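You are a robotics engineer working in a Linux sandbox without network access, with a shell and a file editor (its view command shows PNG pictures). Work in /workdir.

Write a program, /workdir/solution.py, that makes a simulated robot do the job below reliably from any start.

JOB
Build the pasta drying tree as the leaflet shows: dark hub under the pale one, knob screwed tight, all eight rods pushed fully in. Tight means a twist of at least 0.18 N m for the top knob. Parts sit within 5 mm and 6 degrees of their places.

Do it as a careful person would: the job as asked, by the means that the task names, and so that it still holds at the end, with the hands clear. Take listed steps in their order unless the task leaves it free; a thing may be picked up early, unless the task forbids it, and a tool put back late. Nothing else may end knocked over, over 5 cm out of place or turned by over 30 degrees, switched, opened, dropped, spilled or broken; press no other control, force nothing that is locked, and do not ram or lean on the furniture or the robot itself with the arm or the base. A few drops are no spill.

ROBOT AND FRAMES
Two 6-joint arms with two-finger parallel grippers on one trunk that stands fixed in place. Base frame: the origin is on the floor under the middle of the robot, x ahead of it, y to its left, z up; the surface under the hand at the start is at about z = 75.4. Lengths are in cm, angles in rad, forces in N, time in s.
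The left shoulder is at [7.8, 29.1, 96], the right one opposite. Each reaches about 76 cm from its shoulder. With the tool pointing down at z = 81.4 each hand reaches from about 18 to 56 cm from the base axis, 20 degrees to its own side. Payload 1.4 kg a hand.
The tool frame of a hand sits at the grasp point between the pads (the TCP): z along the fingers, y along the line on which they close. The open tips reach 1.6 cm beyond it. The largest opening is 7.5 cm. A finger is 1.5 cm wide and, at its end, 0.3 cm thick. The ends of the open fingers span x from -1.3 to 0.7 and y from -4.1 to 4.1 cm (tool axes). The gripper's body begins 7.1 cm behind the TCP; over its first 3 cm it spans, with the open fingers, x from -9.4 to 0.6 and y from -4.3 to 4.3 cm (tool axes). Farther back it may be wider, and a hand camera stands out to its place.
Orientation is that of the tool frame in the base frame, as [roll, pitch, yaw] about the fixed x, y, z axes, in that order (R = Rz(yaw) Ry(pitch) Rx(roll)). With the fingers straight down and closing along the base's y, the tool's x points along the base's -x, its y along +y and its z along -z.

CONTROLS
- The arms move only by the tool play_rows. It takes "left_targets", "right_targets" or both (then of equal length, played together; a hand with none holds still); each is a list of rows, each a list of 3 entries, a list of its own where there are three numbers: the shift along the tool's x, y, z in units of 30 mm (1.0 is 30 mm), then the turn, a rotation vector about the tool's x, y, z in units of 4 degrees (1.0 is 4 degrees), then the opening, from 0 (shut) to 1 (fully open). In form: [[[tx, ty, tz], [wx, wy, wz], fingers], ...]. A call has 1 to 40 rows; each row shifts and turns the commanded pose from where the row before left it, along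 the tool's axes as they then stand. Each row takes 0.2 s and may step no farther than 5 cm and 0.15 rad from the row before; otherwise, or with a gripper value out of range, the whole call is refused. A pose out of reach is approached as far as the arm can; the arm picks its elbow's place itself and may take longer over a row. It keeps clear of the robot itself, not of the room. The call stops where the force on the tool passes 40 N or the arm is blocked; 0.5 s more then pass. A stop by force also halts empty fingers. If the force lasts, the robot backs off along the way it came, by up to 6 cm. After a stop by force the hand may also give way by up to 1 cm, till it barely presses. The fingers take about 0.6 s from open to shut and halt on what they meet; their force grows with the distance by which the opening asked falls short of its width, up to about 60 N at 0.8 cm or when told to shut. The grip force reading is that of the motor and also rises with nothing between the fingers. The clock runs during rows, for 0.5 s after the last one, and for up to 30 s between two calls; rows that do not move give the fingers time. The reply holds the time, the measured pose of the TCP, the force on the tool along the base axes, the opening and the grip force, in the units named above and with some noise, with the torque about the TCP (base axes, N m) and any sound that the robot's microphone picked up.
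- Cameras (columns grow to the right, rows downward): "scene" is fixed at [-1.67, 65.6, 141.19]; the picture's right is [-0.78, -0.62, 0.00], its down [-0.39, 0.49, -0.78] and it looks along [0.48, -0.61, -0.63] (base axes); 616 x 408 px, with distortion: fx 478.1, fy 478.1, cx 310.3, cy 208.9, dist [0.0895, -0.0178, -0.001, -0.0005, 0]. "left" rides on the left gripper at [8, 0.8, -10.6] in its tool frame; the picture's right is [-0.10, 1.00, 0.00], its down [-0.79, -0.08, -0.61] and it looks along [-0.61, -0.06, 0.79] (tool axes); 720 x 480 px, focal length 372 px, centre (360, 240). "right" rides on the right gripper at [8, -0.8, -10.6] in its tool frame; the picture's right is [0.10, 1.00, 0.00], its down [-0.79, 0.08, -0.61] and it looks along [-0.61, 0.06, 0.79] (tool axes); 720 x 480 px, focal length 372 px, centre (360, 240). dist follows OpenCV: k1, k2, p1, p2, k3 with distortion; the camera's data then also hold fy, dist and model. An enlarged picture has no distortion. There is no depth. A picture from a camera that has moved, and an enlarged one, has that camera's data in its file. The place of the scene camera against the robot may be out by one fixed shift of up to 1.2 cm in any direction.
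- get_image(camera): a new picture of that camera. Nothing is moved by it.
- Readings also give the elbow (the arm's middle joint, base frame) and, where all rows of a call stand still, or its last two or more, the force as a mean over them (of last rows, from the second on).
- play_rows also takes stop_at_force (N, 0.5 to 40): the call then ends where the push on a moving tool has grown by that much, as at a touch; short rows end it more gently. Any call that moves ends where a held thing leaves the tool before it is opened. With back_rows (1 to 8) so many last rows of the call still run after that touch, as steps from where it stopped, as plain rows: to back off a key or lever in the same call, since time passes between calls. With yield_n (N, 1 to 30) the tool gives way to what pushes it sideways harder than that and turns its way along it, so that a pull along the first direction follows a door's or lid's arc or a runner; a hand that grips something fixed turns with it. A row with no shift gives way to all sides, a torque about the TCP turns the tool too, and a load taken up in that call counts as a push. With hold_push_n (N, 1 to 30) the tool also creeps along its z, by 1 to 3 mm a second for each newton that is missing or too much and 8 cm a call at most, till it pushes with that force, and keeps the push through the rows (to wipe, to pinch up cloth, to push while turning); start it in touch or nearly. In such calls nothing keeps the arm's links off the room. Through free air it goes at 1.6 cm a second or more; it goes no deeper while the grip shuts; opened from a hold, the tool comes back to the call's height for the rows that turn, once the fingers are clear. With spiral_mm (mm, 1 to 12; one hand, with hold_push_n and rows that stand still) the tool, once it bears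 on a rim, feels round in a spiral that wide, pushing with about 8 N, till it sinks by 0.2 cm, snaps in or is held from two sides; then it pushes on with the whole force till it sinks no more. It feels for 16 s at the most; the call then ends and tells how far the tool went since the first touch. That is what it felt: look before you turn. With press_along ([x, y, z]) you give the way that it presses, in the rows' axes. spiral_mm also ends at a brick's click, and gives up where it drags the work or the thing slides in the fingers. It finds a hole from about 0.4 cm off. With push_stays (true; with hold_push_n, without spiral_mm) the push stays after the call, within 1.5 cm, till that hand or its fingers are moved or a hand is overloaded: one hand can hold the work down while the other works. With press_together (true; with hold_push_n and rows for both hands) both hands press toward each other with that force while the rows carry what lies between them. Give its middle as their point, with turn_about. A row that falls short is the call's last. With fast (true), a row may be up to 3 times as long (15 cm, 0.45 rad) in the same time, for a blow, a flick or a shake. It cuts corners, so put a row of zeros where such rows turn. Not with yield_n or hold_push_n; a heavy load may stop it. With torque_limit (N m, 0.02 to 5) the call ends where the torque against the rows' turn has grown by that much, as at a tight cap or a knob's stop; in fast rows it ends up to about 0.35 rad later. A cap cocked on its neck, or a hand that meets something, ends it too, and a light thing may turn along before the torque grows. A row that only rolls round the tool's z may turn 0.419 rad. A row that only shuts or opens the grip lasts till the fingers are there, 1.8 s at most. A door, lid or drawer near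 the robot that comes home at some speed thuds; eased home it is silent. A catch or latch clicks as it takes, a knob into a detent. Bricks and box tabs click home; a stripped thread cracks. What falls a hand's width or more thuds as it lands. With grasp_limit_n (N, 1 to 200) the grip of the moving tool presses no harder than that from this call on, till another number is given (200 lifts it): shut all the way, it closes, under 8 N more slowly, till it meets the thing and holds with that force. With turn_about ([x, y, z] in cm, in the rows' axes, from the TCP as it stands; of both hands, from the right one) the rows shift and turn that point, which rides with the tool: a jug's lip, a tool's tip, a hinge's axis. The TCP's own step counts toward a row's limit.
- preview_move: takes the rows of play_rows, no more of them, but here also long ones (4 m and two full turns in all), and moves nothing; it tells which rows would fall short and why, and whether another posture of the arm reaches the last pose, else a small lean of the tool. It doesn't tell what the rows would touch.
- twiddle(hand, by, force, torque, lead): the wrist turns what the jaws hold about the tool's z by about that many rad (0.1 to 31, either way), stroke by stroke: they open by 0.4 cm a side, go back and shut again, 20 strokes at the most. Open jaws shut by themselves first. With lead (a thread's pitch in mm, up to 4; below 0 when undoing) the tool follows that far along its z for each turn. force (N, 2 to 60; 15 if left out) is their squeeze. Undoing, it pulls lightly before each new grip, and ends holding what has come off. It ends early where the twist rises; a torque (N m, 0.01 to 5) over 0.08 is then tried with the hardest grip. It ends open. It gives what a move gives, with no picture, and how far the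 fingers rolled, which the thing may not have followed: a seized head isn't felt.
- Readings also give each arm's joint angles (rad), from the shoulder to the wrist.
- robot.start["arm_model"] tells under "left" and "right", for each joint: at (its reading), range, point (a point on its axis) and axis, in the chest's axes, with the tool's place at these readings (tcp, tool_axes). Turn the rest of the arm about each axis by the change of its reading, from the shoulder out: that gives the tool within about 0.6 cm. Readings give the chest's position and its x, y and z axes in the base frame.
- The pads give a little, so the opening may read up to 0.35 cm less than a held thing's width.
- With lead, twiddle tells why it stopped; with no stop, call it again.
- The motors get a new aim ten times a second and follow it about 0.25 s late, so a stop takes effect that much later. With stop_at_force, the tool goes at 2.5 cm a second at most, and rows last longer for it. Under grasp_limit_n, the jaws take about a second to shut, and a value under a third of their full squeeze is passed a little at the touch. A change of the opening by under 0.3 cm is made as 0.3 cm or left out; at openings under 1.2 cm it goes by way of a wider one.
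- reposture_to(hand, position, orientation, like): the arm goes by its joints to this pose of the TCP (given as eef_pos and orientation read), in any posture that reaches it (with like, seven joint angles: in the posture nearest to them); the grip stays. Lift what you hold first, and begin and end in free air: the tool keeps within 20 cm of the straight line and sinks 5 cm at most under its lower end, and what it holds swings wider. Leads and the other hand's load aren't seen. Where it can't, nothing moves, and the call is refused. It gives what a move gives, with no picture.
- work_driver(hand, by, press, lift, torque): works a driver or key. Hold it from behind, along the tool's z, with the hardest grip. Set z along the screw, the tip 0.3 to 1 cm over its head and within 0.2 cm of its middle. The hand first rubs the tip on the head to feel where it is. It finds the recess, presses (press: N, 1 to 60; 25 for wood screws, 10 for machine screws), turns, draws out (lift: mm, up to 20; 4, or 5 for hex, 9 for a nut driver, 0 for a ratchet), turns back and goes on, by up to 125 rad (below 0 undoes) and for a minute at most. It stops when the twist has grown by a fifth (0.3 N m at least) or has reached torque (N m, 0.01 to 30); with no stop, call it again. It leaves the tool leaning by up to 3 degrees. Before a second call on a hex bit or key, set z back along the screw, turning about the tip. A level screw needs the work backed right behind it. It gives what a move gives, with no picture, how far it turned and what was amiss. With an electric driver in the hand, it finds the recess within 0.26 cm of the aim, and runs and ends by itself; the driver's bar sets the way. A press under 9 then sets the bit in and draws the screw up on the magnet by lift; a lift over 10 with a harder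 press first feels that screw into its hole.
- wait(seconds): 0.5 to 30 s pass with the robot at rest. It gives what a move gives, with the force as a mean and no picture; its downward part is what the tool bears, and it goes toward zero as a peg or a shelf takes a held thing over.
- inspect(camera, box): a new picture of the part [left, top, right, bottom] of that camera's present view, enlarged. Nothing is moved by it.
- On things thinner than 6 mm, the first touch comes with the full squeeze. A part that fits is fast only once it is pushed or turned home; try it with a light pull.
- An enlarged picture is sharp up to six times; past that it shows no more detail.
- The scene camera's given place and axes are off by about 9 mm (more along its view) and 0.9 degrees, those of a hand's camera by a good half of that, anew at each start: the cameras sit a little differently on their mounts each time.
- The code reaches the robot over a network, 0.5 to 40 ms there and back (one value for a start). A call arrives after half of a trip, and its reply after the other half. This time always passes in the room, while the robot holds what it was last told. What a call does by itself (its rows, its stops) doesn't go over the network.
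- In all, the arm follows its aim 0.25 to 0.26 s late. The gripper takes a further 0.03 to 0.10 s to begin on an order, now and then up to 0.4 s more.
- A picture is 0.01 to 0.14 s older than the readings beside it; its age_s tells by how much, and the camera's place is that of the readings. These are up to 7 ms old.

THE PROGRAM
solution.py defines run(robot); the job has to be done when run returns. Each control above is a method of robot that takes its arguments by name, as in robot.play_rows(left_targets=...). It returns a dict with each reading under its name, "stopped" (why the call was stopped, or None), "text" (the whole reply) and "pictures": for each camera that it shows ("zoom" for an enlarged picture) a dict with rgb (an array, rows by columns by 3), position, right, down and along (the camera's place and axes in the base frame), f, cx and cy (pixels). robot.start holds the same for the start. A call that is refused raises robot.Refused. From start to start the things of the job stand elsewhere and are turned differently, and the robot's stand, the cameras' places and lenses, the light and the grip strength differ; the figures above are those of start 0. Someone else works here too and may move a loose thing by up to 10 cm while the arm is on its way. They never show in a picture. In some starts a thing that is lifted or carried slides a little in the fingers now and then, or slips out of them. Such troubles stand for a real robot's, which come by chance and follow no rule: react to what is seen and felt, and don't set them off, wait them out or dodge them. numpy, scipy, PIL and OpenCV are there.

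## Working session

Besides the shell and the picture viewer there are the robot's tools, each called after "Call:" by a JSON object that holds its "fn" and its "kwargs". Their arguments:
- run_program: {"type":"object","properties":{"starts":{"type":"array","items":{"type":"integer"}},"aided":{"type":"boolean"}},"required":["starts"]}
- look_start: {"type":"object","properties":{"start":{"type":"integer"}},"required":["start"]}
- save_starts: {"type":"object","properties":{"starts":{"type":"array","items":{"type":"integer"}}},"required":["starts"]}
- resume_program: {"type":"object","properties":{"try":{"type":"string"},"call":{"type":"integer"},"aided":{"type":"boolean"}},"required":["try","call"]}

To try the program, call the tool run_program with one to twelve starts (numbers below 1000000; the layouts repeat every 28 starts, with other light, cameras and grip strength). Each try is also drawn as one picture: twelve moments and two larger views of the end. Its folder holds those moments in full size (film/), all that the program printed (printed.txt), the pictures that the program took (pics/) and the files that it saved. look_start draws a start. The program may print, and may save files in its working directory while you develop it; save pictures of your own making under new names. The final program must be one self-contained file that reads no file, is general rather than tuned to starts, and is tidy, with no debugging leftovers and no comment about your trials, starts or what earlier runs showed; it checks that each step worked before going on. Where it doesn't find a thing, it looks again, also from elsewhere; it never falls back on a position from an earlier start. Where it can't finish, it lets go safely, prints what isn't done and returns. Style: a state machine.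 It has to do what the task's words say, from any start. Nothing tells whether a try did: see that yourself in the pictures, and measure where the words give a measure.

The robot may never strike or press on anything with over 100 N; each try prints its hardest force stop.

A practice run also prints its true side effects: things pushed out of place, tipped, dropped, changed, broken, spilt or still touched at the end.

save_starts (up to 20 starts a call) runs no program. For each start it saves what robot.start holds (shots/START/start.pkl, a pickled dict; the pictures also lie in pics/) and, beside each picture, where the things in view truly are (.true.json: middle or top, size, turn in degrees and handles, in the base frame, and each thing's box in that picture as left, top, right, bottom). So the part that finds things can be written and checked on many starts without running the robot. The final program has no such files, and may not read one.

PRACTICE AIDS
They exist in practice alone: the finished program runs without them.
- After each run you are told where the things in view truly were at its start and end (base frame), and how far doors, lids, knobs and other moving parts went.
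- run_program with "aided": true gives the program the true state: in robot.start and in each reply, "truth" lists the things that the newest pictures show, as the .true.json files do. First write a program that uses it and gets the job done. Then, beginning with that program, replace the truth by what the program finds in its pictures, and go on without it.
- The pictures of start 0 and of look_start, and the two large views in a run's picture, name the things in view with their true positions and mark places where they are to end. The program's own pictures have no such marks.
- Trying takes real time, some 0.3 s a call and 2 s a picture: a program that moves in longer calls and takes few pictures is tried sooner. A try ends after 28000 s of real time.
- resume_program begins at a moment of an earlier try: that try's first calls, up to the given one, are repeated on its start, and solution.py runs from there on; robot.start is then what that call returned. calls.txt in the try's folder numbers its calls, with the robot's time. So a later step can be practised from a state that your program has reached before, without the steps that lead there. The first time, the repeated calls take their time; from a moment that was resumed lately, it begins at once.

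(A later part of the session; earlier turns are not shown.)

Call:
{"fn": "run_program", "kwargs": {"starts": [80,83,67,82,58,73,64,72,60,56], "aided": true}}

```text
start 80: the program ran to its end; ended at 285 s after 200 calls; force stops 0; side effects: none; picture: runs/025_start80/film.png
truly, at the start (base frame, cm): square post middle [67.0, -29.0, 90.8], turned -90.0 degrees; dark hub middle [67.0, 26.0, 78.0], turned -90.0 degrees; drying rod middle [51.0, 24.5, 78.1], turned 0.0 degrees; drying rod middle [51.0, 28.7, 78.1], turned 0.0 degrees; drying rod middle [51.0, 32.9, 78.1], turned 0.0 degrees; drying rod middle [51.0, 37.1, 78.1], turned 0.0 degrees; pale hub middle [67.0, 35.5, 78.0], turned -90.0 degrees; drying rod middle [51.0, -18.5, 78.1], turned 0.0 degrees; drying rod middle [51.0, -22.7, 78.1], turned 0.0 degrees; drying rod middle [51.0, -26.9, 78.1], turned 0.0 degrees; drying rod middle [51.0, -31.1, 78.1], turned 0.0 degrees; top knob middle [44.7, -36.5, 77.6], turned 131.0 degrees
truly, at the end (base frame, cm): square post middle [58.0, 3.0, 92.0], turned -91.0 degrees; dark hub middle [58.0, 3.0, 100.7], turned -91.0 degrees; drying rod middle [51.0, 24.5, 78.1], turned 0.0 degrees; drying rod middle [51.0, 28.7, 78.1], turned 0.0 degrees; drying rod middle [51.0, 32.9, 78.1], turned 0.0 degrees; drying rod middle [51.0, 37.1, 78.1], turned 0.0 degrees; pale hub middle [67.0, 35.5, 78.0], turned -90.0 degrees; drying rod middle [51.0, -18.5, 78.1], turned 0.0 degrees; drying rod middle [51.0, -22.7, 78.1], turned 0.0 degrees; drying rod middle [51.0, -26.9, 78.1], turned 0.0 degrees; drying rod middle [51.0, -31.1, 78.1], turned 0.0 degrees; top knob middle [44.7, -36.5, 77.6], turned 131.0 degrees
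[ 27.77 -31.43 101.1 ] F[ 0.7 -0.1 -0.2] M[ 0.01 -0.04 -0.02] g3.72 0   
.......................................................................................................................................................................................................................................................................................................................................................................................................................................................................................................................................................................................................................................................................................................................................................................................................................................................................................................................................................................................................................................................................................................................................................................................................................................................................................................................................................................................................................................................................................................................................................................................................................................................................................................................................................................................................................................................................................................................................................................................................................................................................................................................................................................................................................................................................................................................................................................................................................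.........................................................................
wall 581 cpu 54 calls 200

start 83: the program ran to its end; ended at 1553 s after 871 calls; force stops 0; side effects: none; picture: runs/025_start83/film.png
truly, at the start (base frame, cm): square post middle [62.0, -24.0, 90.8], turned -90.0 degrees; dark hub middle [62.0, 31.0, 78.0], turned -90.0 degrees; drying rod middle [46.0, 29.5, 78.1], turned 0.0 degrees; drying rod middle [46.0, 33.7, 78.1], turned 0.0 degrees; drying rod middle [46.0, 37.9, 78.1], turned 0.0 degrees; drying rod middle [46.0, 42.1, 78.1], turned 0.0 degrees; pale hub middle [62.0, 40.5, 78.0], turned -90.0 degrees; drying rod middle [46.0, -13.5, 78.1], turned 0.0 degrees; drying rod middle [46.0, -17.7, 78.1], turned 0.0 degrees; drying rod middle [46.0, -21.9, 78.1], turned 0.0 degrees; drying rod middle [46.0, -26.1, 78.1], turned 0.0 degrees; top knob middle [70.4, -12.6, 77.0], turned -86.0 degrees
truly, at the end (base frame, cm): square post middle [53.0, 8.0, 92.0], turned -90.0 degrees; dark hub middle [53.0, 8.0, 100.7], turned -90.0 degrees; drying rod middle [52.8, 17.1, 100.4], turned -89.0 degrees; drying rod middle [43.9, 8.1, 100.4], turned -1.0 degrees; drying rod middle [59.3, 14.4, 103.4], turned 46.0 degrees; drying rod middle [46.6, 14.4, 103.5], turned -45.0 degrees; pale hub middle [53.0, 8.0, 103.5], turned -135.0 degrees; drying rod middle [62.0, 7.8, 100.6], turned -2.0 degrees; drying rod middle [53.0, -1.1, 100.6], turned 90.0 degrees; drying rod middle [59.3, 1.5, 103.5], turned -46.0 degrees; drying rod middle [46.6, 1.6, 103.5], turned 45.0 degrees; top knob middle [53.0, 8.0, 106.5], turned -15.0 degrees; marble base middle [53.0, 8.0, 78.9], turned -90.0 degrees; blue work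 board middle [52.0, 8.0, 77.5], turned -90.0 degrees
27.09 -31.26 101.43] F[ 0.9 -0.9 -0.4] M[ 0.   -0.08  0.07] g2.87 0   
...................................................................................................................................................................................................................................................................................................................................................................................................................................................................................................................................................................................................................................................................................................................................................................................................................................................................................................................................................................................................................................................................................................................................................................................................................................................................................................................................................................................................................................................................................................................................................................................................................................................................................................................................................................................................................................................................................................................................................................................................................................................................................................................................................................................................................................................................................................................................................................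.............................................................................................................................
wall 3723 cpu 219 calls 871

start 67: the program ran to its end; ended at 1737 s after 770 calls; force stops 0; side effects: none; picture: runs/025_start67/film.png
truly, at the start (base frame, cm): square post middle [47.0, -39.0, 90.8], turned -90.0 degrees; dark hub middle [47.0, 16.0, 78.0], turned -90.0 degrees; drying rod middle [31.0, 14.5, 78.1], turned 0.0 degrees; drying rod middle [31.0, 18.7, 78.1], turned 0.0 degrees; drying rod middle [31.0, 22.9, 78.1], turned 0.0 degrees; drying rod middle [31.0, 27.1, 78.1], turned 0.0 degrees; pale hub middle [47.0, 25.5, 78.0], turned -90.0 degrees; drying rod middle [31.0, -28.5, 78.1], turned 0.0 degrees; drying rod middle [31.0, -32.7, 78.1], turned 0.0 degrees; drying rod middle [31.0, -36.9, 78.1], turned 0.0 degrees; drying rod middle [31.0, -41.1, 78.1], turned 0.0 degrees; top knob middle [52.6, -31.3, 78.2], turned -58.0 degrees
truly, at the end (base frame, cm): square post middle [38.0, -7.0, 92.0], turned -90.0 degrees; dark hub middle [47.0, 16.0, 78.0], turned -90.0 degrees; drying rod middle [31.0, 14.5, 78.1], turned 0.0 degrees; drying rod middle [31.0, 18.7, 78.1], turned 0.0 degrees; drying rod middle [31.0, 22.9, 78.1], turned 0.0 degrees; drying rod middle [31.0, 27.1, 78.1], turned 0.0 degrees; pale hub middle [47.0, 25.5, 78.0], turned -90.0 degrees; drying rod middle [31.0, -28.5, 78.1], turned 0.0 degrees; drying rod middle [31.0, -32.7, 78.1], turned 0.0 degrees; drying rod middle [31.0, -36.9, 78.1], turned 0.0 degrees; drying rod middle [31.0, -41.1, 78.1], turned 0.0 degrees; top knob middle [52.6, -31.3, 78.2], turned -58.0 degrees; marble base middle [38.0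, -7.0, 78.9], turned -90.0 degrees; blue work board middle [37.0, -7.0, 77.5], turned -90.0 degrees
 n1 p[ 26.82 -30.79 101.11] F[2.2 0.  4. ] M[0.04 0.02 0.03] g7.5 0   
....................................................................................................................................................................................................................................................................................................................................................................................................................................................................................................................................................................................................................................................................................................................................................................................................................................................................................................................................................................................................................................................................................................................................................................................................................................................................................................................................................................................................................................................................................................................................................................................................................................................................................................................................................................................................................................................................................................................................................................................................................................................................................................................................................................................................................................................................................................................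............................................................................................................................................................................
wall 2880 cpu 728 calls 770

start 82: the program ran to its end; ended at 1403 s after 791 calls; force stops 1, the hardest at 40 N; side effects: none; picture: runs/025_start82/film.png
truly, at the start (base frame, cm): square post middle [47.0, -29.0, 90.8], turned -90.0 degrees; dark hub middle [47.0, 26.0, 78.0], turned -90.0 degrees; drying rod middle [31.0, 24.5, 78.1], turned 0.0 degrees; drying rod middle [31.0, 28.7, 78.1], turned 0.0 degrees; drying rod middle [31.0, 32.9, 78.1], turned 0.0 degrees; drying rod middle [31.0, 37.1, 78.1], turned 0.0 degrees; pale hub middle [47.0, 35.5, 78.0], turned -90.0 degrees; drying rod middle [31.0, -18.5, 78.1], turned 0.0 degrees; drying rod middle [31.0, -22.7, 78.1], turned 0.0 degrees; drying rod middle [31.0, -26.9, 78.1], turned 0.0 degrees; drying rod middle [31.0, -31.1, 78.1], turned 0.0 degrees; top knob middle [25.8, -36.5, 77.6], turned -113.0 degrees; marble base middle [38.0, 3.0, 78.9], turned -90.0 degrees; blue work board middle [37.0, 3.0, 77.5], turned -90.0 degrees
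truly, at the end (base frame, cm): square post middle [38.0, 3.0, 92.0], turned -90.0 degrees; dark hub middle [38.0, 3.0, 100.7], turned -90.0 degrees; drying rod middle [37.9, 12.0, 100.6], turned 91.0 degrees; drying rod middle [28.9, 3.0, 100.6], turned -1.0 degrees; drying rod middle [44.4, 9.4, 103.5], turned 45.0 degrees; drying rod middle [31.6, 9.4, 103.6], turned -45.0 degrees; pale hub middle [38.0, 3.0, 103.5], turned -135.0 degrees; drying rod middle [47.0, 2.8, 100.7], turned -1.0 degrees; drying rod middle [38.0, -6.1, 100.7], turned 90.0 degrees; drying rod middle [44.3, -3.5, 103.5], turned -46.0 degrees; drying rod middle [31.5, -3.4, 103.5], turned 45.0 degrees; top knob middle [38.0, 3.0, 106.5], turned 13.0 degrees; marble base middle [38.0, 3.0, 78.9], turned -90.0 degrees; blue work board middle [37.0, 3.0, 77.5], turned -90.0 degrees
1] M[ 0.   -0.02 -0.07] g2.87 0   stops so far: 1, the hardest at 40 N
..................................................................................................................................................................................................................................................................................................................................................................................................................................................................................................................................................................................................................................................................................................................................................................................................................................................................................................................................................................................................................................................................................................................................................................................................................................................................................................................................................................................................................................................................................................................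..............................................................................................................................................................................................................................................................................................................................................................................................................................................................................................................................................................................................................................................................................................................................................................................................................................................................................................................................................................................
wall 3469 cpu 195 calls 791

start 58: the program ran to its end; ended at 1459 s after 791 calls; force stops 0; side effects: none; picture: runs/025_start58/film.png
truly, at the start (base frame, cm): square post middle [52.0, -39.0, 90.8], turned -90.0 degrees; dark hub middle [52.0, 16.0, 78.0], turned -90.0 degrees; drying rod middle [36.0, 14.5, 78.1], turned 0.0 degrees; drying rod middle [36.0, 18.7, 78.1], turned 0.0 degrees; drying rod middle [36.0, 22.9, 78.1], turned 0.0 degrees; drying rod middle [36.0, 27.1, 78.1], turned 0.0 degrees; pale hub middle [52.0, 25.5, 78.0], turned -90.0 degrees; drying rod middle [36.0, -28.5, 78.1], turned 0.0 degrees; drying rod middle [36.0, -32.7, 78.1], turned 0.0 degrees; drying rod middle [36.0, -36.9, 78.1], turned 0.0 degrees; drying rod middle [36.0, -41.1, 78.1], turned 0.0 degrees; top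 knob middle [60.3, -26.6, 77.0], turned -88.0 degrees; marble base middle [43.0, -7.0, 78.9], turned -90.0 degrees; blue work board middle [42.0, -7.0, 77.5], turned -90.0 degrees
truly, at the end (base frame, cm): square post middle [43.0, -7.0, 92.0], turned -90.0 degrees; dark hub middle [43.0, -7.1, 100.7], turned 0.0 degrees; drying rod middle [43.0, 2.0, 100.7], turned -90.0 degrees; drying rod middle [34.0, -6.9, 100.7], turned -1.0 degrees; drying rod middle [49.4, -0.6, 103.4], turned 45.0 degrees; drying rod middle [36.7, -0.6, 103.5], turned -45.0 degrees; pale hub middle [43.0, -7.1, 103.5], turned -45.0 degrees; drying rod middle [52.1, -7.2, 100.7], turned -1.0 degrees; drying rod middle [42.9, -16.1, 100.6], turned -91.0 degrees; drying rod middle [49.3, -13.5, 103.5], turned -46.0 degrees; drying rod middle [36.6, -13.4, 103.5], turned 45.0 degrees; top knob middle [43.0, -7.0, 106.5], turned -112.0 degrees; marble base middle [43.0, -7.0, 78.9], turned -90.0 degrees; blue work board middle [42.0, -7.0, 77.5], turned -90.0 degrees
p[ 25.82 -31.65 100.66] F[1.3 2.  1.8] M[ 0.02  0.07 -0.07] g2.88 0   
................................................................................................................................................................................................................................................................................................................................................................................................................................................................................................................................................................................................................................................................................................................................................................................................................................................................................................................................................................................................................................................................................................................................................................................................................................................................................................................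................................................................................................................................................................................................................................................................................................................................................................................................................................................................................................................................................................................................................................................................................................................................................................................................................................................................................................................................................................................................................................................................................................................................................................................
wall 3645 cpu 196 calls 791

start 73: the program ran to its end; ended at 1415 s after 789 calls; force stops 0; side effects: none; picture: runs/025_start73/film.png
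truly, at the start (base frame, cm): square post middle [52.0, -29.0, 90.8], turned -90.0 degrees; dark hub middle [52.0, 26.0, 78.0], turned -90.0 degrees; drying rod middle [36.0, 24.5, 78.1], turned 0.0 degrees; drying rod middle [36.0, 28.7, 78.1], turned 0.0 degrees; drying rod middle [36.0, 32.9, 78.1], turned 0.0 degrees; drying rod middle [36.0, 37.1, 78.1], turned 0.0 degrees; pale hub middle [52.0, 35.5, 78.0], turned -90.0 degrees; drying rod middle [36.0, -18.5, 78.1], turned 0.0 degrees; drying rod middle [36.0, -22.7, 78.1], turned 0.0 degrees; drying rod middle [36.0, -26.9, 78.1], turned 0.0 degrees; drying rod middle [36.0, -31.1, 78.1], turned 0.0 degrees; top knob middle [32.9, -36.8, 77.5], turned -19.0 degrees; marble base middle [43.0, 3.0, 78.9], turned -90.0 degrees; blue work board middle [42.0, 3.0, 77.5], turned -90.0 degrees
truly, at the end (base frame, cm): square post middle [43.0, 3.0, 92.0], turned -90.0 degrees; dark hub middle [43.0, 3.0, 100.7], turned -90.0 degrees; drying rod middle [43.0, 12.0, 100.6], turned 90.0 degrees; drying rod middle [33.9, 3.1, 100.7], turned -1.0 degrees; drying rod middle [49.3, 9.4, 103.5], turned 45.0 degrees; drying rod middle [36.6, 9.4, 103.5], turned -45.0 degrees; pale hub middle [43.0, 3.0, 103.5], turned -135.0 degrees; drying rod middle [52.0, 2.9, 100.7], turned -1.0 degrees; drying rod middle [43.2, -6.1, 100.4], turned 92.0 degrees; drying rod middle [49.3, -3.5, 103.5], turned -46.0 degrees; drying rod middle [36.5, -3.3, 103.5], turned 44.0 degrees; top knob middle [43.0, 3.0, 106.5], turned 102.0 degrees; marble base middle [43.0, 3.0, 78.9], turned -90.0 degrees; blue work board middle [42.0, 3.0, 77.5], turned -90.0 degrees
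p[ 25.66 -31.32 100.5 ] F[1.4 2.1 1. ] M[ 0.03  0.02 -0.04] g2.88 0   
.........................................................................................................................................................................................................................................................................................................................................................................................................................................................................................................................................................................................................................................................................................................................................................................................................................................................................................................................................................................................................................................................................................................................................................................................................................................................................................................................................................................................................................................................................................................................................................................................................................................................................................................................................................................................................................................................................................................................................................................................................................................................................................................................................................................................................................................................................................................................................................................................................................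.......................................................................
wall 3582 cpu 228 calls 789

start 64: the program ran to its end; ended at 1431 s after 796 calls; force stops 0; side effects: none; picture: runs/025_start64/film.png
truly, at the start (base frame, cm): square post middle [47.0, -34.0, 90.8], turned -90.0 degrees; dark hub middle [47.0, 21.0, 78.0], turned -90.0 degrees; drying rod middle [31.0, 19.5, 78.1], turned 0.0 degrees; drying rod middle [31.0, 23.7, 78.1], turned 0.0 degrees; drying rod middle [31.0, 27.9, 78.1], turned 0.0 degrees; drying rod middle [31.0, 32.1, 78.1], turned 0.0 degrees; pale hub middle [47.0, 30.5, 78.0], turned -90.0 degrees; drying rod middle [31.0, -23.5, 78.1], turned 0.0 degrees; drying rod middle [31.0, -27.7, 78.1], turned 0.0 degrees; drying rod middle [31.0, -31.9, 78.1], turned 0.0 degrees; drying rod middle [31.0, -36.1, 78.1], turned 0.0 degrees; top knob middle [56.4, -28.6, 77.0], turned -89.0 degrees; marble base middle [38.0, -2.0, 78.9], turned -90.0 degrees; blue work board middle [37.0, -2.0, 77.5], turned -90.0 degrees
truly, at the end (base frame, cm): square post middle [38.0, -2.1, 92.0], turned -90.0 degrees; dark hub middle [38.0, -2.1, 100.7], turned 0.0 degrees; drying rod middle [38.2, 7.0, 100.4], turned -92.0 degrees; drying rod middle [28.9, -2.0, 100.6], turned 0.0 degrees; drying rod middle [44.4, 4.3, 103.5], turned 45.0 degrees; drying rod middle [31.6, 4.3, 103.5], turned -45.0 degrees; pale hub middle [38.0, -2.1, 103.5], turned -135.0 degrees; drying rod middle [47.0, -2.1, 100.7], turned 0.0 degrees; drying rod middle [37.9, -11.1, 100.7], turned -90.0 degrees; drying rod middle [44.3, -8.5, 103.5], turned -46.0 degrees; drying rod middle [31.5, -8.4, 103.5], turned 45.0 degrees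; top knob middle [38.0, -2.1, 106.5], turned -52.0 degrees; marble base middle [38.0, -2.0, 78.9], turned -90.0 degrees; blue work board middle [37.0, -2.0, 77.5], turned -90.0 degrees
p[ 27.62 -31.18 101.49] F[4.4 2.8 3.6] M[-0.04 -0.01 -0.09] g2.87 0   
...............................................................................................................................................................................................................................................................................................................................................................................................................................................................................................................................................................................................................................................................................................................................................................................................................................................................................................................................................................................................................................................................................................................................................................................................................................................................................................................................................................................................................................................................................................................................................................................................................................................................................................................................................................................................................................................................................................................................................................................................................................................................................................................................................................................................................................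.................................................................................................................................................................................................................................................................
wall 3627 cpu 212 calls 796

start 72: the program ran to its end; ended at 320 s after 193 calls; force stops 0; side effects: none; picture: runs/025_start72/film.png
truly, at the start (base frame, cm): square post middle [62.0, -24.0, 90.8], turned -90.0 degrees; dark hub middle [62.0, 31.0, 78.0], turned -90.0 degrees; drying rod middle [46.0, 29.5, 78.1], turned 0.0 degrees; drying rod middle [46.0, 33.7, 78.1], turned 0.0 degrees; drying rod middle [46.0, 37.9, 78.1], turned 0.0 degrees; drying rod middle [46.0, 42.1, 78.1], turned 0.0 degrees; pale hub middle [62.0, 40.5, 78.0], turned -90.0 degrees; drying rod middle [46.0, -13.5, 78.1], turned 0.0 degrees; drying rod middle [46.0, -17.7, 78.1], turned 0.0 degrees; drying rod middle [46.0, -21.9, 78.1], turned 0.0 degrees; drying rod middle [46.0, -26.1, 78.1], turned 0.0 degrees; top knob middle [66.4, -12.5, 78.2], turned 41.0 degrees; blue work board middle [52.0, 8.0, 77.5], turned -90.0 degrees; marble base middle [53.0, 8.0, 78.9], turned -90.0 degrees
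truly, at the end (base frame, cm): square post middle [53.0, 8.0, 92.0], turned -91.0 degrees; dark hub middle [53.0, 8.0, 100.7], turned -91.0 degrees; drying rod middle [46.0, 29.5, 78.1], turned 0.0 degrees; drying rod middle [46.0, 33.7, 78.1], turned 0.0 degrees; drying rod middle [46.0, 37.9, 78.1], turned 0.0 degrees; drying rod middle [46.0, 42.1, 78.1], turned 0.0 degrees; pale hub middle [62.0, 40.5, 78.0], turned -90.0 degrees; drying rod middle [46.0, -13.5, 78.1], turned 0.0 degrees; drying rod middle [46.0, -17.7, 78.1], turned 0.0 degrees; drying rod middle [46.0, -21.9, 78.1], turned 0.0 degrees; drying rod middle [46.0, -26.1, 78.1], turned 0.0 degrees; top knob middle [66.4, -12.5, 78.2], turned 41.0 degrees; marble base middle [53.0, 8.0, 78.9], turned -90.0 degrees; blue work board middle [52.0, 8.0, 77.5], turned -90.0 degrees
[ 27.73 -31.09 100.89] F[-0.1  0.4  0.8] M[-0.02  0.03  0.01] g3.73 0   
..........................................................................................................................................................................................................................................................................................................................................................................................................................................................................................................................................................................................................................................................................................................................................................................................................................................................................................................................................................................................................................................................................................................................................................................................................................................................................................................................................................................................................................................................................................................................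......................................................................................................................................................................................................................................................................................................................................................................................................................................................................................................................................................................................................................................................................................................................................................................................................................................................................................................................................................................
wall 638 cpu 91 calls 193

start 60: the program ran to its end; ended at 1429 s after 792 calls; force stops 0; side effects: none; picture: runs/025_start60/film.png
truly, at the start (base frame, cm): square post middle [47.0, -34.0, 90.8], turned -90.0 degrees; dark hub middle [47.0, 21.0, 78.0], turned -90.0 degrees; drying rod middle [31.0, 19.5, 78.1], turned 0.0 degrees; drying rod middle [31.0, 23.7, 78.1], turned 0.0 degrees; drying rod middle [31.0, 27.9, 78.1], turned 0.0 degrees; drying rod middle [31.0, 32.1, 78.1], turned 0.0 degrees; pale hub middle [47.0, 30.5, 78.0], turned -90.0 degrees; drying rod middle [31.0, -23.5, 78.1], turned 0.0 degrees; drying rod middle [31.0, -27.7, 78.1], turned 0.0 degrees; drying rod middle [31.0, -31.9, 78.1], turned 0.0 degrees; drying rod middle [31.0, -36.1, 78.1], turned 0.0 degrees; top knob middle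 [56.0, -25.3, 77.0], turned -91.0 degrees; marble base middle [38.0, -2.0, 78.9], turned -90.0 degrees; blue work board middle [37.0, -2.0, 77.5], turned -90.0 degrees
truly, at the end (base frame, cm): square post middle [38.0, -2.0, 92.0], turned -90.0 degrees; dark hub middle [38.0, -2.0, 100.7], turned -90.0 degrees; drying rod middle [37.9, 7.0, 100.7], turned -89.0 degrees; drying rod middle [28.9, -1.9, 100.6], turned -1.0 degrees; drying rod middle [44.3, 4.4, 103.5], turned 45.0 degrees; drying rod middle [31.6, 4.4, 103.5], turned -45.0 degrees; pale hub middle [38.0, -2.0, 103.5], turned -135.0 degrees; drying rod middle [47.0, -2.1, 100.7], turned -1.0 degrees; drying rod middle [37.9, -11.1, 100.7], turned 89.0 degrees; drying rod middle [44.3, -8.5, 103.5], turned -46.0 degrees; drying rod middle [31.5, -8.4, 103.6], turned 45.0 degrees; top knob middle [38.0, -2.0, 106.5], turned -88.0 degrees; marble base middle [38.0, -2.0, 78.9], turned -90.0 degrees; blue work board middle [37.0, -2.0, 77.5], turned -90.0 degrees
p[ 25.82 -31.28 100.88] F[2.1 1.3 2. ] M[ 0.03  0.03 -0.05] g2.85 0   
...............................................................................................................................................................................................................................................................................................................................................................................................................................................................................................................................................................................................................................................................................................................................................................................................................................................................................................................................................................................................................................................................................................................................................................................................................................................................................................................................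.................................................................................................................................................................................................................................................................................................................................................................................................................................................................................................................................................................................................................................................................................................................................................................................................................................................................................................................................................................................................................................................................................................................................................................
wall 3543 cpu 192 calls 792

start 56: the program ran to its end; ended at 1413 s after 778 calls; force stops 0; side effects: none; picture: runs/025_start56/film.png
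truly, at the start (base frame, cm): square post middle [57.0, -24.0, 90.8], turned -90.0 degrees; dark hub middle [57.0, 31.0, 78.0], turned -90.0 degrees; drying rod middle [41.0, 29.5, 78.1], turned 0.0 degrees; drying rod middle [41.0, 33.7, 78.1], turned 0.0 degrees; drying rod middle [41.0, 37.9, 78.1], turned 0.0 degrees; drying rod middle [41.0, 42.1, 78.1], turned 0.0 degrees; pale hub middle [57.0, 40.5, 78.0], turned -90.0 degrees; drying rod middle [41.0, -13.5, 78.1], turned 0.0 degrees; drying rod middle [41.0, -17.7, 78.1], turned 0.0 degrees; drying rod middle [41.0, -21.9, 78.1], turned 0.0 degrees; drying rod middle [41.0, -26.1, 78.1], turned 0.0 degrees; top knob middle [49.5, -9.5, 78.2], turned -70.0 degrees; marble base middle [48.0, 8.0, 78.9], turned -90.0 degrees; blue work board middle [47.0, 8.0, 77.5], turned -90.0 degrees
truly, at the end (base frame, cm): square post middle [48.0, 8.1, 92.0], turned -90.0 degrees; dark hub middle [48.0, 8.1, 100.7], turned -90.0 degrees; drying rod middle [47.9, 17.1, 100.6], turned -89.0 degrees; drying rod middle [38.9, 8.2, 100.7], turned -1.0 degrees; drying rod middle [54.3, 14.5, 103.4], turned 46.0 degrees; drying rod middle [41.6, 14.5, 103.6], turned -45.0 degrees; pale hub middle [48.0, 8.1, 103.5], turned -135.0 degrees; drying rod middle [57.0, 7.9, 100.6], turned -2.0 degrees; drying rod middle [47.9, -1.0, 100.6], turned 89.0 degrees; drying rod middle [54.3, 1.6, 103.4], turned -46.0 degrees; drying rod middle [41.6, 1.7, 103.5], turned 45.0 degrees; top knob middle [48.0, 8.1, 106.5], turned -92.0 degrees; marble base middle [48.0, 8.0, 78.9], turned -90.0 degrees; blue work board middle [47.0, 8.0, 77.5], turned -90.0 degrees
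27.22 -30.76 101.2 ] F[-1.5  2.  -2.6] M[-0.02  0.12 -0.1 ] g5.08 0   
.........................................................................................................................................................................................................................................................................................................................................................................................................................................................................................................................................................................................................................................................................................................................................................................................................................................................................................................................................................................................................................................................................................................................................................................................................................................................................................................................................................................................................................................................................................................................................................................................................................................................................................................................................................................................................................................................................................................................................................................................................................................................................................................................................................................................................................................................................................................................................................................................................................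.......................................................................
wall 3569 cpu 186 calls 778
```

```bash
cd /workdir && cat dev/q.sh && for s in 80 72; do echo == $s; grep -v "^#\|^ *$" runs/025_start$s/printed.txt | grep -E -i "trouble|not done|state|>>" | cut -c1-200 | head -60; done
```

```text
#!/bin/bash
# q.sh RUN [pattern] [width]
for d in /workdir/runs/$1*; do echo "### $(basename $d)"; awk '/^  #[0-9]+/{n=substr($1,2)+0} /^(==|!!|>|not in|the tree)/{print n": "$0}' $d/printed.txt | grep -E "${2:-!!}" | sed 's/\[ */[/g; s/ *\]/]/g; s/  */ /g' | cut -c1-${3:-150}; done
== 80
!! TROUBLE REGRIP no grip gets the dark hub to its place
!! TROUBLE GRASP no grip gets the pale hub to its place
!! TROUBLE GRASP no grip gets the pale hub to its place
!! TROUBLE GRASP no grip gets the pale hub to its place
!! TROUBLE GRASP no grip gets the pale hub to its place
!! TROUBLE GRASP no grip gets the pale hub to its place
!! TROUBLE GRASP no grip gets the pale hub to its place
!! TROUBLE GRASP no grip gets the pale hub to its place
!! TROUBLE GRASP no grip gets the pale hub to its place
!! TROUBLE GRASP no grip gets the pale hub to its place
!! TROUBLE GRASP no grip gets the pale hub to its place
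!! TROUBLE GRASP no grip gets the pale hub to its place
!! TROUBLE GRASP no grip gets the pale hub to its place
!! TROUBLE GRASP no grip gets the pale hub to its place
!! TROUBLE GRASP no grip gets the pale hub to its place
!! TROUBLE GRASP no grip gets the pale hub to its place
== 72
!! TROUBLE GRASP no grip gets the pale hub to its place
!! TROUBLE GRASP no grip gets the pale hub to its place
!! TROUBLE GRASP no grip gets the pale hub to its place
!! TROUBLE GRASP no grip gets the pale hub to its place
!! TROUBLE GRASP no grip gets the pale hub to its place
!! TROUBLE GRASP no grip gets the pale hub to its place
!! TROUBLE GRASP no grip gets the pale hub to its place
!! TROUBLE GRASP no grip gets the pale hub to its place
!! TROUBLE GRASP no grip gets the pale hub to its place
!! TROUBLE GRASP no grip gets the pale hub to its place
!! TROUBLE GRASP no grip gets the pale hub to its place
!! TROUBLE GRASP no grip gets the pale hub to its place
!! TROUBLE GRASP no grip gets the pale hub to its place
!! TROUBLE GRASP no grip gets the pale hub to its place
!! TROUBLE GRASP no grip gets the pale hub to its place
```

```bash
cd /workdir && cat src/l_job.py src/h_grip.py
```

```text
# ---------------------------------------------------------------- the job

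State = enum.Enum("State", "SURVEY CHOOSE LOCATE GRASP REGRIP PRESENT INSERT SCREW VERIFY RECOVER FINISH DONE")
PATIENCE = 60
SURVEY_POSES = [(27, 31, 101, 0, 25), (25, 22, 108, 0, 40), (26, 36, 105, 20, 25), (28, 26, 104, -15, 15)]


class Job(Presser):
    """The state machine: each state is the method of its name, and returns the state that follows."""

    def __init__(self, robot):
        super().__init__(robot)
        self.post.assign(self.base, shift(z=COLLAR_TOP - SOCKET_DEPTH), SOCKET_DEPTH)
        for k, hub in enumerate(self.hubs):
            bottom = SHOULDER + k * HUB_THICK
            hub.assign(self.post, pose(rz(k * 45 * DEG), (0, 0, bottom + HUB_THICK / 2)), STUD_TOP - bottom)
        self.knob.assign(self.post, shift(z=SPIGOT_TOP + KNOB_HALF), STUD_TOP - SPIGOT_TOP)
        self.part, self.steps, self.retries, self.tight = None, 0, 0, False

    @property
    def arm(self):
        """The arm that holds a part, if any does."""
        return next((arm for arm in self.arms if arm.held), None)

    def run(self, state=State.SURVEY):
        while state is not State.DONE:
            self.steps += 1
            if self.steps > PATIENCE:
                state = State.FINISH
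            try:
                state = getattr(self, state.name.lower())()
            except (Trouble, ValueError, np.linalg.LinAlgError) as trouble:
                print(f"{state.name}: {trouble}")
                self.failures += 1
                self.retries += 1
                state = State.DONE if state is State.FINISH else State.RECOVER

    def survey(self):
        """Finds the board, and the loose parts as far as they show from afar."""
        x, y, z, azimuth, tilt = SURVEY_POSES[self.failures % len(SURVEY_POSES)]
        for arm in self.arms:
            arm.relax()
        for arm in self.arms:
            arm.go(ik(arm.side, pose(aim(azimuth * SIDE[arm.side], tilt), (x, -y * SIDE[arm.side], z))))
        views = [self.view(eye) for eye in (None, *self.arms)]
        if not self.find_board(views):
            raise Trouble("the board is not seen")
        for part in (self.base, *self.hubs, self.knob):
            any(self.spot(view, part, bar=0.5) for view in views[:0:-1])
        self.steps = self.failures = 0
        return State.CHOOSE

    def choose(self):
        """Picks the next part in the leaflet's order, and what has to be done with it."""
        todo = [part for part in self.parts if not part.fitted]
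        if not self.board.known:
            return State.SURVEY
        if not todo:
            return State.FINISH
        if todo[0].kind is not ROD:
            self.part = todo[0]
        else:
            self.part = next((rod for rod in todo if rod.host), None) or self.next_rod()
        if self.arm and self.arm.held is self.part:
            return State.REGRIP if self.retries % 4 == 3 else State.PRESENT
        if self.part.begun:
            return State.SCREW if self.part is self.knob else State.GRASP
        return State.LOCATE

    def locate(self):
        """Makes sure where a loose part lies; one that was lost at its seat may have dropped into it."""
        part = self.part
        if part.known and part in (self.base, self.knob):
            part.last = part.T
            self.confirm(part)
        elif not part.known and part.host and part.last is not None:
            if norm(offset(part.home, part.last)[:3]) < part.depth + HOVER + 2 and self.seen_in_seat(part):
                return State.VERIFY
        if not part.known:
            self.seek(part)
        if part is not self.base:
            return State.GRASP
        if part.last is not None:
            part.rename_axes(max(part.kind.spins, key=lambda spin: np.trace((inv(part.last) @ part.T @ spin)[:3, :3])))
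        part.fitted = True
        return State.CHOOSE

    def grasp(self):
        """Takes the part by a grip that also serves at its seat, or else at a stopover."""
        part, self.retries = self.part, 0
        holds, target = self.holds(part), self.target(part)
        source = target if part.begun else self.source(part)
        _, hold = link(holds, *dict.fromkeys((source, target)))
        arm, grip = hold or self.detour(part, holds, target, source)[0]
        self.take(arm, part, source.best(arm, grip)[1] @ grip)
        if source is target:
            return State.INSERT
        arm.slide(moved(arm.T, source.lift), 0.8)
        return State.PRESENT

    def regrip(self):
        """Lays the held part down where it can be taken by a better grip."""
        arm = self.arm
        self.lay_down(arm, self.detour(arm.held, [(0.0, arm, inv(arm.held.local))], self.target(arm.held))[1])
        return State.CHOOSE

    def present(self):
        """Carries the part to its seat and lines it up there."""
        arm, part = self.arm, self.part
        self.check_grip(arm)
        target = self.target(part)
        _, spin = target.best(arm, inv(part.local))
        if spin is None:
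            return State.REGRIP
        part.rename_axes(inv(spin))
        before = part.local
        self.bring(arm, self.tool_for(part, part.depth + HOVER))
        self.sway()
        self.check_grip(arm, part.host)
        if norm(offset(before, part.local)[:3]) > 0.7 and target.cost(arm, target.T @ inv(part.local)) == np.inf:
            raise Trouble(f"the {part.name} has slid in the fingers")
        self.align(arm, part)
        return State.INSERT

    def insert(self):
        arm, part = self.arm, self.part
        if part.kind is ROD:
            self.press(arm, part)
        else:
            newtons, step, bottom = (3.0, 0.5, KNOB_RISE + 0.35) if part is self.knob else (4.5, 0.9, 0.6)
            self.feed(arm, part, newtons, step, bottom)
            if part.height > bottom + 0.8 * (part is not self.knob):
                raise Trouble(f"the {part.name} sticks {part.height:.1f} cm short of its seat")
            self.release(arm, part.host, 0.05, 1)
        self.seen_in_seat(part)
        return State.VERIFY

    def screw(self):
        self.screw_down()
        self.tight = True
        self.seen_in_seat(self.knob)
        return State.VERIFY

    def verify(self):
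        """Judges how the part was seen to sit."""
        part = self.part
        if not part.known:
            raise Trouble(f"the {part.name} is not in its seat")
        if part is self.knob and not self.tight:
            return State.SCREW
        if part.height > 0.33 + 0.05 * min(self.failures, 3):
            raise Trouble(f"the {part.name} stands {part.height:.2f} cm out of its seat")
        part.put(part.host, part.local @ shift(z=-part.height), (0.04, 0.04, 0.1), 0.7 * part.kind.turns)
        part.fitted, self.steps, self.failures = True, 0, 0
        print(f"the {part.name} is in its place")
        return State.CHOOSE

    def recover(self):
        """Frees both hands, and makes sure that the tree still stands where it did."""
        self.free_hands()
        if self.base.fitted:
            self.spring_back()
            self.base.loosen((0.3, 0.3, 0), (0, 0, 2))
            if not any(self.look(eye, self.base) for eye in (*self.arms, None)):
                self.base.lose()
        return State.CHOOSE

    def free_hands(self):
        """Backs a held part out of its seat, opens the empty hands and sends them to rest."""
        self.call("wait", seconds=1.0)
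        for arm in sorted(self.arms, key=lambda a: a.held is None):
            if arm.held and not self.grip_holds(arm, arm.held):
                arm.held.lose()
                arm.held = None
            if not arm.held and arm.opening == 0:
                arm.open_to(arm.gap + JAW_ROOM)
            with contextlib.suppress(Trouble):
                arm.relax()
                if arm.held and arm.held.host.known:
                    self.back_out(arm, arm.held)
                elif arm.clearance()(arm.q) < 1.5:
                    self.draw_back(arm)
        for arm in self.arms:
            if not arm.held:
                with contextlib.suppress(Trouble):
                    arm.retire()

    def finish(self):
        """Lays down what is still held, takes the hands away and tells what is not done."""
        todo = [part.name for part in self.parts if not part.fitted]
        print("not in place: " + ", ".join(todo) if todo else "the tree is built")
        self.free_hands()
        arm = self.arm
        for drop in (0.0, 1.5, 4.0) if arm else ():
            spots = (s for s in self.stopovers(arm.held, drop) if s.best(arm, inv(arm.held.local))[0] < np.inf)
            for stopover in itertools.islice(spots, 3):
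                with contextlib.suppress(Trouble):
                    self.lay_down(arm, stopover)
                if not arm.held:
                    arm.retire()
                    return State.DONE
        return State.DONE


def run(robot):
    Job(robot).run()
# ---------------------------------------------------------------- choosing grips, taking and releasing

STANDOFF, JAW_ROOM, HOVER = 4.5, 1.9, 3.0
NOTHING = (np.inf, None)


def cheaper(*choices):
    return min(choices, key=lambda choice: choice[0])


def cheapest(options, whole_cost):
    """The best (cost, result) of some (least cost, option) pairs; a whole cost is worked out only where it matters."""
    best = NOTHING
    for least, option in sorted(options, key=lambda pair: pair[0]):
        if least >= best[0]:
            break
        best = cheaper(best, whole_cost(least, option))
    return best


def cramp(q):
    return 0.08 / (leeway(q) + 0.02) if leeway(q) > 0.02 else np.inf


def jaw_gap(part):
    return min(OPENING, part.kind.width + JAW_ROOM)


def ease(arm, room, poses, gap):
    """What it costs the hand to be at these poses: infinite where it does not get there or touches something."""
    cost = 0.0
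    for T in poses:
        q = arm.posture(T, 0.04)
        if q is None:
            return np.inf
        balls = arm.balls(q, gap)
        balls[:, 3] += np.minimum(0.05 * norm(balls[:, :3] - T[:3, 3]), 0.8) / (1 + arm.rig.failures)
        clear = min(room.clearance(balls), own_room(arm.side, q))
        if clear < 0.05:
            return np.inf
        cost = max(cost, cramp(q) + 0.1 / (min(clear, 1.0) + 0.1))
    return cost


class Station:
    """A pose at which a part is taken or left, the way out of it, and what each grip costs there."""

    def __init__(self, rig, part, T, lift):
        self.rig, self.part, self.T, self.lift = rig, part, T, lift
        self.room, self.options, self.choices = rig.room([part]), {}, {}

    def toll(self, arm, tool, q):
        """What this sort of station adds to the cost of a tool pose."""
        return 0.0

    def cost(self, arm, tool):
        cost = ease(arm, self.room, [tool, moved(tool, self.lift), tool @ shift(z=-STANDOFF)], jaw_gap(self.part))
        return cost + self.toll(arm, tool, arm.posture(tool)) if cost < np.inf else cost

    def spins(self, arm, grip):
        """(least cost, spin) for the part's symmetries under which the arm reaches the grip."""
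        key = arm, grip.tobytes()
        if key not in self.options:
            self.options[key] = []
            for spin, tool in zip(self.part.kind.spins, self.T @ self.part.kind.spins @ grip):
                q = arm.posture(tool, 0.04) if tool[2, 2] < 0.5 else None
                if q is not None:
                    self.options[key].append((cramp(q) + self.toll(arm, tool, q), spin))
        return self.options[key]

    def least(self, arm, grip):
        return min((cost for cost, _ in self.spins(arm, grip)), default=np.inf)

    def best(self, arm, grip):
        key = arm, grip.tobytes()
        if key not in self.choices:
            self.choices[key] = cheapest(self.spins(arm, grip), lambda _, spin: (self.cost(arm, self.T @ spin @ grip), spin))
        return self.choices[key]


class Resting(Station):
    """A station at which the part lies loose, so that the jaws should close level."""

    def toll(self, arm, tool, q):
        return 5 * tool[2, 1] ** 2 if abs(tool[2, 1]) < 0.55 else np.inf


def link(holds, *stations):
    """The best (cost, (arm, grip)) of some (cost, arm, grip) holds that serves at all these stations."""
    def total(cost, arm, grip, price):
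        for station in stations:
            cost += price(station, arm, grip) if cost < np.inf else 0.0
        return cost

    options = [(total(*hold, Station.least), hold) for hold in holds]
    return cheapest(options, lambda _, hold: (total(*hold, lambda s, a, g: s.best(a, g)[0]), hold[1:]))


class Handler(Scout):
    """Takes parts and lets them go."""

    def holds(self, part):
        return [(cost + self.whim(), arm, grip) for arm in self.arms for cost, grip in part.kind.grips]

    def source(self, part):
        return Resting(self, part, part.T, UP * (6.0 if part is self.post else 2.0))

    def stopovers(self, part, drop=0.0):
        """Free places at which the part could lie, in no order: on the board, or for a rod on the racks."""
        room, board = self.clutter(part), moved(self.board.T, drop * UP)
        for local in self.rng.permutation(RACK_PLACES) if part.kind is ROD else ():
            if room.clearance(placed(self.board.T @ local, part.shape.balls) + (0, 0, 1.5, 1.3)) > 0:
                yield Resting(self, part, board @ local, 2.0 * UP)
        for _ in range(600):
            R = part.kind.rests[self.rng.integers(len(part.kind.rests))]
            xy = (self.rng.uniform(-15, 5), self.rng.uniform(-36, 36))
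            local = pose(R, (*xy, np.ptp(part.shape.corners @ R[2]) / 2) - R @ part.kind.middle)
            under = self.ground((apply(local, part.shape.corners)[:, None, :2] + square(0.5)).reshape(-1, 2))
            wide = level(level(placed(local, part.shape.balls)[:, :2], 2.6), 2.5)
            if not under.any() and room.clearance(placed(self.board.T, wide)) > 0:
                yield Resting(self, part, board @ local, 2.0 * UP)

    def detour(self, part, holds, target, *sources):
        """The best (arm, grip) hold and stopover for getting a part to its target with a change of grip."""
        best = NOTHING
        first = [hold for hold in holds if all(s.best(*hold[1:])[0] < np.inf for s in sources)]
        second = [hold for hold in self.holds(part) if target.best(*hold[1:])[0] < np.inf]
        for count, stopover in enumerate(self.stopovers(part)):
            if best[0] < 1.5 + count / 10:
                break
            cost, hold = link(first, stopover, *sources)
            if cost < best[0]:
                best = cheaper(best, (cost + min(link(second, stopover, target)[0], 15.0), (hold, stopover)))
        if best is NOTHING:
            raise Trouble(f"no grip gets the {part.name} to its place")
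        return best[1]

    def bring(self, arm, T):
        """Moves a hand to a pose, with the other arm out of the way."""
        q, = arm.postures([T])
        self.make_way(arm, arm.bulk(q))
        arm.go(q)

    def grip_holds(self, arm, part):
        return abs(arm.gap - part.kind.width + 0.1) < 0.35

    def stand_before(self, arm, part, grip):
        arm.open_to(jaw_gap(part))
        self.bring(arm, part.T @ grip @ shift(z=-STANDOFF))

    def clasp(self, arm, part, grip, newtons=200):
        arm.settle(part.T @ grip, within=0.3)
        arm.shut(newtons)
        if not self.grip_holds(arm, part):
            raise Trouble(f"the fingers missed the {part.name}")

    def take(self, arm, part, grip):
        """Grips the part where the hand's camera shows it."""
        self.stand_before(arm, part, grip)
        if not part.begun:
            part.loosen((0.3, 0.3, 0.03), (0.3, 0.3, 2), part.place)
        if not self.look(arm, part, around=[]):
            part.lose()
            raise Trouble(f"the {part.name} is not where it was")
        self.clasp(arm, part, grip)
        part.hand_over(arm, 0.15, 1.5)
        arm.held = part

    def check_grip(self, arm, *others):
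        """Finds the held part anew, as it may have slid or turned between the fingers."""
        part = arm.held
        for wider in (1, 2.5):
            part.loosen((0.9 * wider, 0.03, 0.9 * wider), (0.5, 5.0 * wider, 0.5), np.zeros(3))
            if self.grip_holds(arm, part) and part in self.look(arm, part, *others, around=[]):
                return
        raise Trouble(f"the {part.name} is not seen in the hand")

    def let_go(self, arm, gap):
        """Opens the hand without a jerk."""
        arm.play([arm.command(arm.q)])
        arm.open_to(gap)

    def draw_back(self, arm):
        """Draws the hand back along its fingers, as far as the arm allows."""
        postures = (arm.posture(T) for T in between(arm.T, arm.T @ shift(z=-STANDOFF), 1.2))
        arm.play(arm.led([arm.q, *itertools.takewhile(lambda q: q is not None, postures)]))

    def release(self, arm, parent, cm, degrees):
        part, arm.held = arm.held, None
        part.hand_over(parent, cm, degrees)
        self.let_go(arm, jaw_gap(part))
        self.draw_back(arm)

    def lay_down(self, arm, stopover):
        part = arm.held
        part.rename_axes(inv(stopover.best(arm, inv(part.local))[1]))
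        self.bring(arm, moved(stopover.T, stopover.lift) @ inv(part.local))
        with contextlib.suppress(Trouble):
            self.check_grip(arm)
        arm.settle(moved(stopover.T, 0.4 * UP) @ inv(part.local), within=0.3)
        arm.slide(moved(stopover.T, -0.25 * UP) @ inv(part.local), 0.3)
        self.release(arm, self.board, 0.3, 3)
        self.set_down(part, inv(self.board.T) @ stopover.T)
```

```bash
cd /workdir && dev/q.sh 025 '!!' 140 | awk '{k=$0; sub(/^[0-9]+: /,"",k); if(k==p){c++} else {if(c)print "   x" c+1; c=0; print}; p=k}' | head -120; python3 dev/rods.py 025 | head -80
```

```text
### 025_start56
### 025_start58
### 025_start60
124: !! TROUBLE REGRIP no grip gets the knob to its place
   x4
### 025_start64
76: !! TROUBLE GRASP the pale hub is not where it was
### 025_start67
46: !! TROUBLE GRASP the dark hub is not where it was
82: !! TROUBLE LOCATE the dark hub is nowhere to be seen
   x8
392: !! TROUBLE GRASP the dark hub is not where it was
437: !! TROUBLE LOCATE the dark hub is nowhere to be seen
   x6
675: !! TROUBLE GRASP the dark hub is not where it was
714: !! TROUBLE LOCATE the dark hub is nowhere to be seen
   x2
### 025_start72
98: !! TROUBLE GRASP no grip gets the pale hub to its place
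   x15
### 025_start73
557: !! TROUBLE PRESENT the rod 3 has slid in the fingers
### 025_start80
59: !! TROUBLE REGRIP no grip gets the dark hub to its place
105: !! TROUBLE GRASP no grip gets the pale hub to its place
   x15
### 025_start82
86: !! TROUBLE GRASP a move was cut short: stopped in row 5 (left hand): the force on the tool passed its limit at 40 N (the readings are fr
### 025_start83
100: !! TROUBLE GRASP the pale hub is not where it was
143: !! TROUBLE GRASP no grip gets the knob to its place
   x3
497: !! TROUBLE VERIFY the rod 1 stands 0.39 cm out of its seat
### 025_start56
377 rod 5  a.07<2.30 -0.1 -0.2> f1.09<1.61> sq0.09<0.00> seen -0.13+-0.18 <0.10>
445 rod 1  a!.15<2.20 0.3 -0.3> a!.13<2.50 0.1 0.2> a.11<2.40 0.1 0.0> f0.92<1.50> sq-0.30<0.10> seen 0.15+-0.08 <0.00>
496 rod 6  a.09<2.30 0.2 0.0> f0.89<1.50> sq-0.34<0.00> seen 0.05+-0.08 <0.10>
550 rod 2  a.04<2.40 -0.0 0.0> f0.88<1.40> sq-0.14<0.00> seen 0.10+-0.08 <0.00>
608 rod 3  a!.10<2.31 -0.1 0.0> a.04<2.31 0.0 -0.1> f0.75<1.47> sq-0.06<0.05> seen 0.18+-0.16 <0.05>
662 rod 7  a.05<2.24 0.1 0.1> f0.73<1.54> sq-0.05<0.05> seen 0.04+-0.16 <0.12>
721 rod 8  a.04<2.46 -0.0 0.2> f0.72<1.61> sq-0.14<0.05> seen 0.10+-0.07 <0.05>
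773 rod 4  a.04<2.38 -0.2 -0.2> f0.73<1.54> sq-0.29<0.05> seen 0.16+-0.08 <0.05>
### 025_start58
414 rod 5  a.06<2.01 -0.0 0.0> f1.18<1.41> sq0.31<0.10> seen 0.18+-0.19 <0.10>
472 rod 1  a!.10<2.40 -0.1 0.0> a.09<2.30 -0.1 0.0> f0.91<1.50> sq-0.22<0.00> seen 0.15+-0.07 <0.00>
526 rod 6  a.08<2.20 -0.0 0.1> f1.<1.50> sq-0.22<0.00> seen -0.00+-0.08 <0.00>
577 rod 2  a.04<2.20 -0.0 0.1> f0.92<1.60> sq-0.25<0.00> seen 0.10+-0.08 <0.00>
631 rod 3  a.08<2.10 -0.1 0.2> f0.82<1.47> sq0.10<-0.02> seen 0.27+-0.18 <-0.02>
684 rod 7  a.04<2.31 -0.0 -0.3> f0.68<1.61> sq0.04<0.05> seen 0.14+-0.15 <0.12>
735 rod 4  a.05<2.31 -0.1 0.1> f0.76<1.54> sq-0.08<0.05> seen 0.20+-0.07 <0.05>
786 rod 8  a.04<2.38 0.1 -0.1> f0.75<1.61> sq-0.06<-0.02> seen 0.16+-0.08 <-0.02>
### 025_start60
416 rod 5  a.07<2.40 0.1 -0.1> f0.99<1.51> sq0.03<0.00> seen 0.18+-0.16 <0.00>
468 rod 6  a.08<2.20 -0.3 0.1> f1.23<1.51> sq0.16<0.00> seen 0.05+-0.09 <0.10>
524 rod 1  a.05<2.30 -0.0 0.0> f1.1<1.50> sq0.11<0.10> seen 0.10+-0.08 <0.10>
579 rod 2  a.04<2.30 0.0 0.0> f0.93<1.40> sq-0.14<0.00> seen 0.10+-0.08 <0.10>
629 rod 3  a.07<2.03 -0.1 -0.1> f0.74<1.54> sq-0.02<0.05> seen 0.17+-0.19 <0.05>
682 rod 7  a.04<2.24 -0.1 0.0> f0.81<1.47> sq0.04<0.05> seen 0.14+-0.12 <0.05>
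735 rod 4  a.04<2.38 0.1 0.0> f0.76<1.47> sq0.14<0.05> seen 0.07+-0.07 <0.05>
787 rod 8  a.04<2.46 -0.1 0.0> f0.71<1.54> sq-0.14<0.05> seen 0.16+-0.07 <0.12>
### 025_start64
383 rod 5  a!.16<2.50 0.0 0.1> a.10<2.40 -0.0 0.0> f0.93<1.50> sq-0.03<0.10> seen 0.13+-0.16 <0.10>
444 rod 6  a!.10<2.30 -0.2 0.1> a.10<2.60 0.1 0.1> f0.99<1.50> sq0.03<0.00> seen 0.10+-0.08 <0.00>
528 rod 1  a!.04<2.70 0.1 0.1> a!.05<2.70 -0.1 0.0> a.06<2.70 0.2 0.1> f0.33<0.90> sq-0.39<0.00> seen 0.05+-0.08 <0.00>
578 rod 2  a.04<2.30 0.0 0.1> f0.98<1.50> sq-0.24<0.10> seen 0.00+-0.07 <0.10>
630 rod 3  a.04<2.24 -0.0 -0.1> f0.84<1.54> sq0.21<0.05> seen 0.12+-0.08 <0.12>
688 rod 7  a!.13<2.31 -0.1 0.2> a.03<2.24 -0.1 -0.1> f0.83<1.47> sq0.34<0.05> seen 0.07+-0.12 <-0.02>
739 rod 4  a.04<2.38 -0.1 -0.2> f0.77<1.54> sq0.07<0.05> seen 0.14+-0.07 <0.05>
791 rod 8  a.04<2.46 0.1 -0.1> f0.8<1.54> sq-0.14<0.12> seen 0.09+-0.08 <0.05>
### 025_start67
### 025_start72
### 025_start73
381 rod 5  a.05<2.50 0.0 -0.1> f0.82<1.40> sq-0.13<0.10> seen 0.04+-0.17 <0.10>
445 rod 1  a!.14<2.20 -0.1 0.1> a!.13<2.10 0.0 0.1> a.07<2.30 -0.1 0.1> f0.9<1.40> sq-0.15<0.10> seen 0.20+-0.08 <0.10>
495 rod 6  a.08<2.20 -0.1 -0.1> f0.54<0.90> sq-0.28<0.00> seen 0.05+-0.08 <0.10>
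548 rod 2  a.05<2.40 -0.1 0.1> f1.01<1.50> sq-0.10<0.00> seen 0.16+-0.08 <0.10>
629 rod 3  a.06<2.24 -0.1 0.2> f1.1<1.39> sq0.67<0.05> seen 0.13+-0.09 <0.05>
681 rod 7  a.04<2.17 -0.0 -0.1> f0.64<1.61> sq-0.06<0.05> seen 0.14+-0.11 <0.05>
732 rod 4  a.04<2.38 0.3 0.0> f0.73<1.54> sq-0.30<0.05> seen 0.20+-0.07 <0.05>
784 rod 8  a.04<2.46 -0.1 0.0> f0.72<1.54> sq-0.06<-0.02> seen 0.20+-0.07 <0.05>
### 025_start80
### 025_start82
408 rod 5  a.07<2.40 0.0 0.0> f0.92<1.50> sq-0.18<0.00> seen -0.05+-0.16 <0.10>
459 rod 6  a.09<2.20 0.0 0.1> f0.97<1.50> sq-0.09<0.10> seen 0.05+-0.08 <0.00>
519 rod 1  a!.10<2.40 0.1 0.0> a.09<2.30 0.0 0.1> f0.95<1.50> sq-0.18<0.10> seen 0.15+-0.09 <0.10>
571 rod 2  a.06<2.40 -0.2 0.0> f0.98<1.50> sq-0.04<0.10> seen 0.14+-0.10 <0.00>
628 rod 3  a.07<2.17 0.1 -0.1> f0.71<1.47> sq0.15<0.05> seen 0.17+-0.20 <0.05>
680 rod 7  a.04<2.03 0.1 0.1> f0.68<1.40> sq0.13<0.12> seen 0.05+-0.15 <0.05>
734 rod 4  a.03<2.46 0.1 0.0> f0.83<1.54> sq-0.05<0.05> seen 0.15+-0.08 <0.05>
786 rod 8  a.04<2.38 -0.2 -0.1> f0.83<1.54> sq0.12<0.05> seen 0.14+-0.08 <0.12>
### 025_start83
442 rod 5  a.07<2.10 0.2 0.0> f0.92<1.51> sq-0.02<0.10> seen -0.21+-0.19 <0.00>
497 rod 1  a.06<2.50 0.1 0.0> f0.93<1.60> sq-0.28<0.00> seen 0.39+-0.08 <0.41>
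544 rod 1  f0.16<0.10> sq-0.29<0.10> seen 0.05+-0.08 <0.10>
608 rod 6  a!.17<2.30 -0.1 -0.1> a.09<2.20 0.0 0.0> f1.09<1.50> sq-0.30<0.00> seen -0.00+-0.08 <0.10>
659 rod 2  a.05<2.30 0.1 0.1> f1.02<1.50> sq-0.11<0.00> seen 0.12+-0.07 <0.10>
710 rod 3  a.05<2.38 -0.1 0.0> f0.73<1.47> sq-0.01<0.12> seen 0.19+-0.16 <0.12>
763 rod 7  a.09<2.38 0.1 -0.1> f0.7<1.54> sq-0.18<0.05> seen 0.12+-0.20 <0.12>
814 rod 4  a.07<2.24 0.1 -0.1> f0.75<1.61> sq-0.18<0.05> seen 0.08+-0.08 <0.05>
866 rod 8  a.07<2.31 0.0 0.2> f0.64<1.47> sq-0.07<0.05> seen 0.21+-0.07 <0.05>
```

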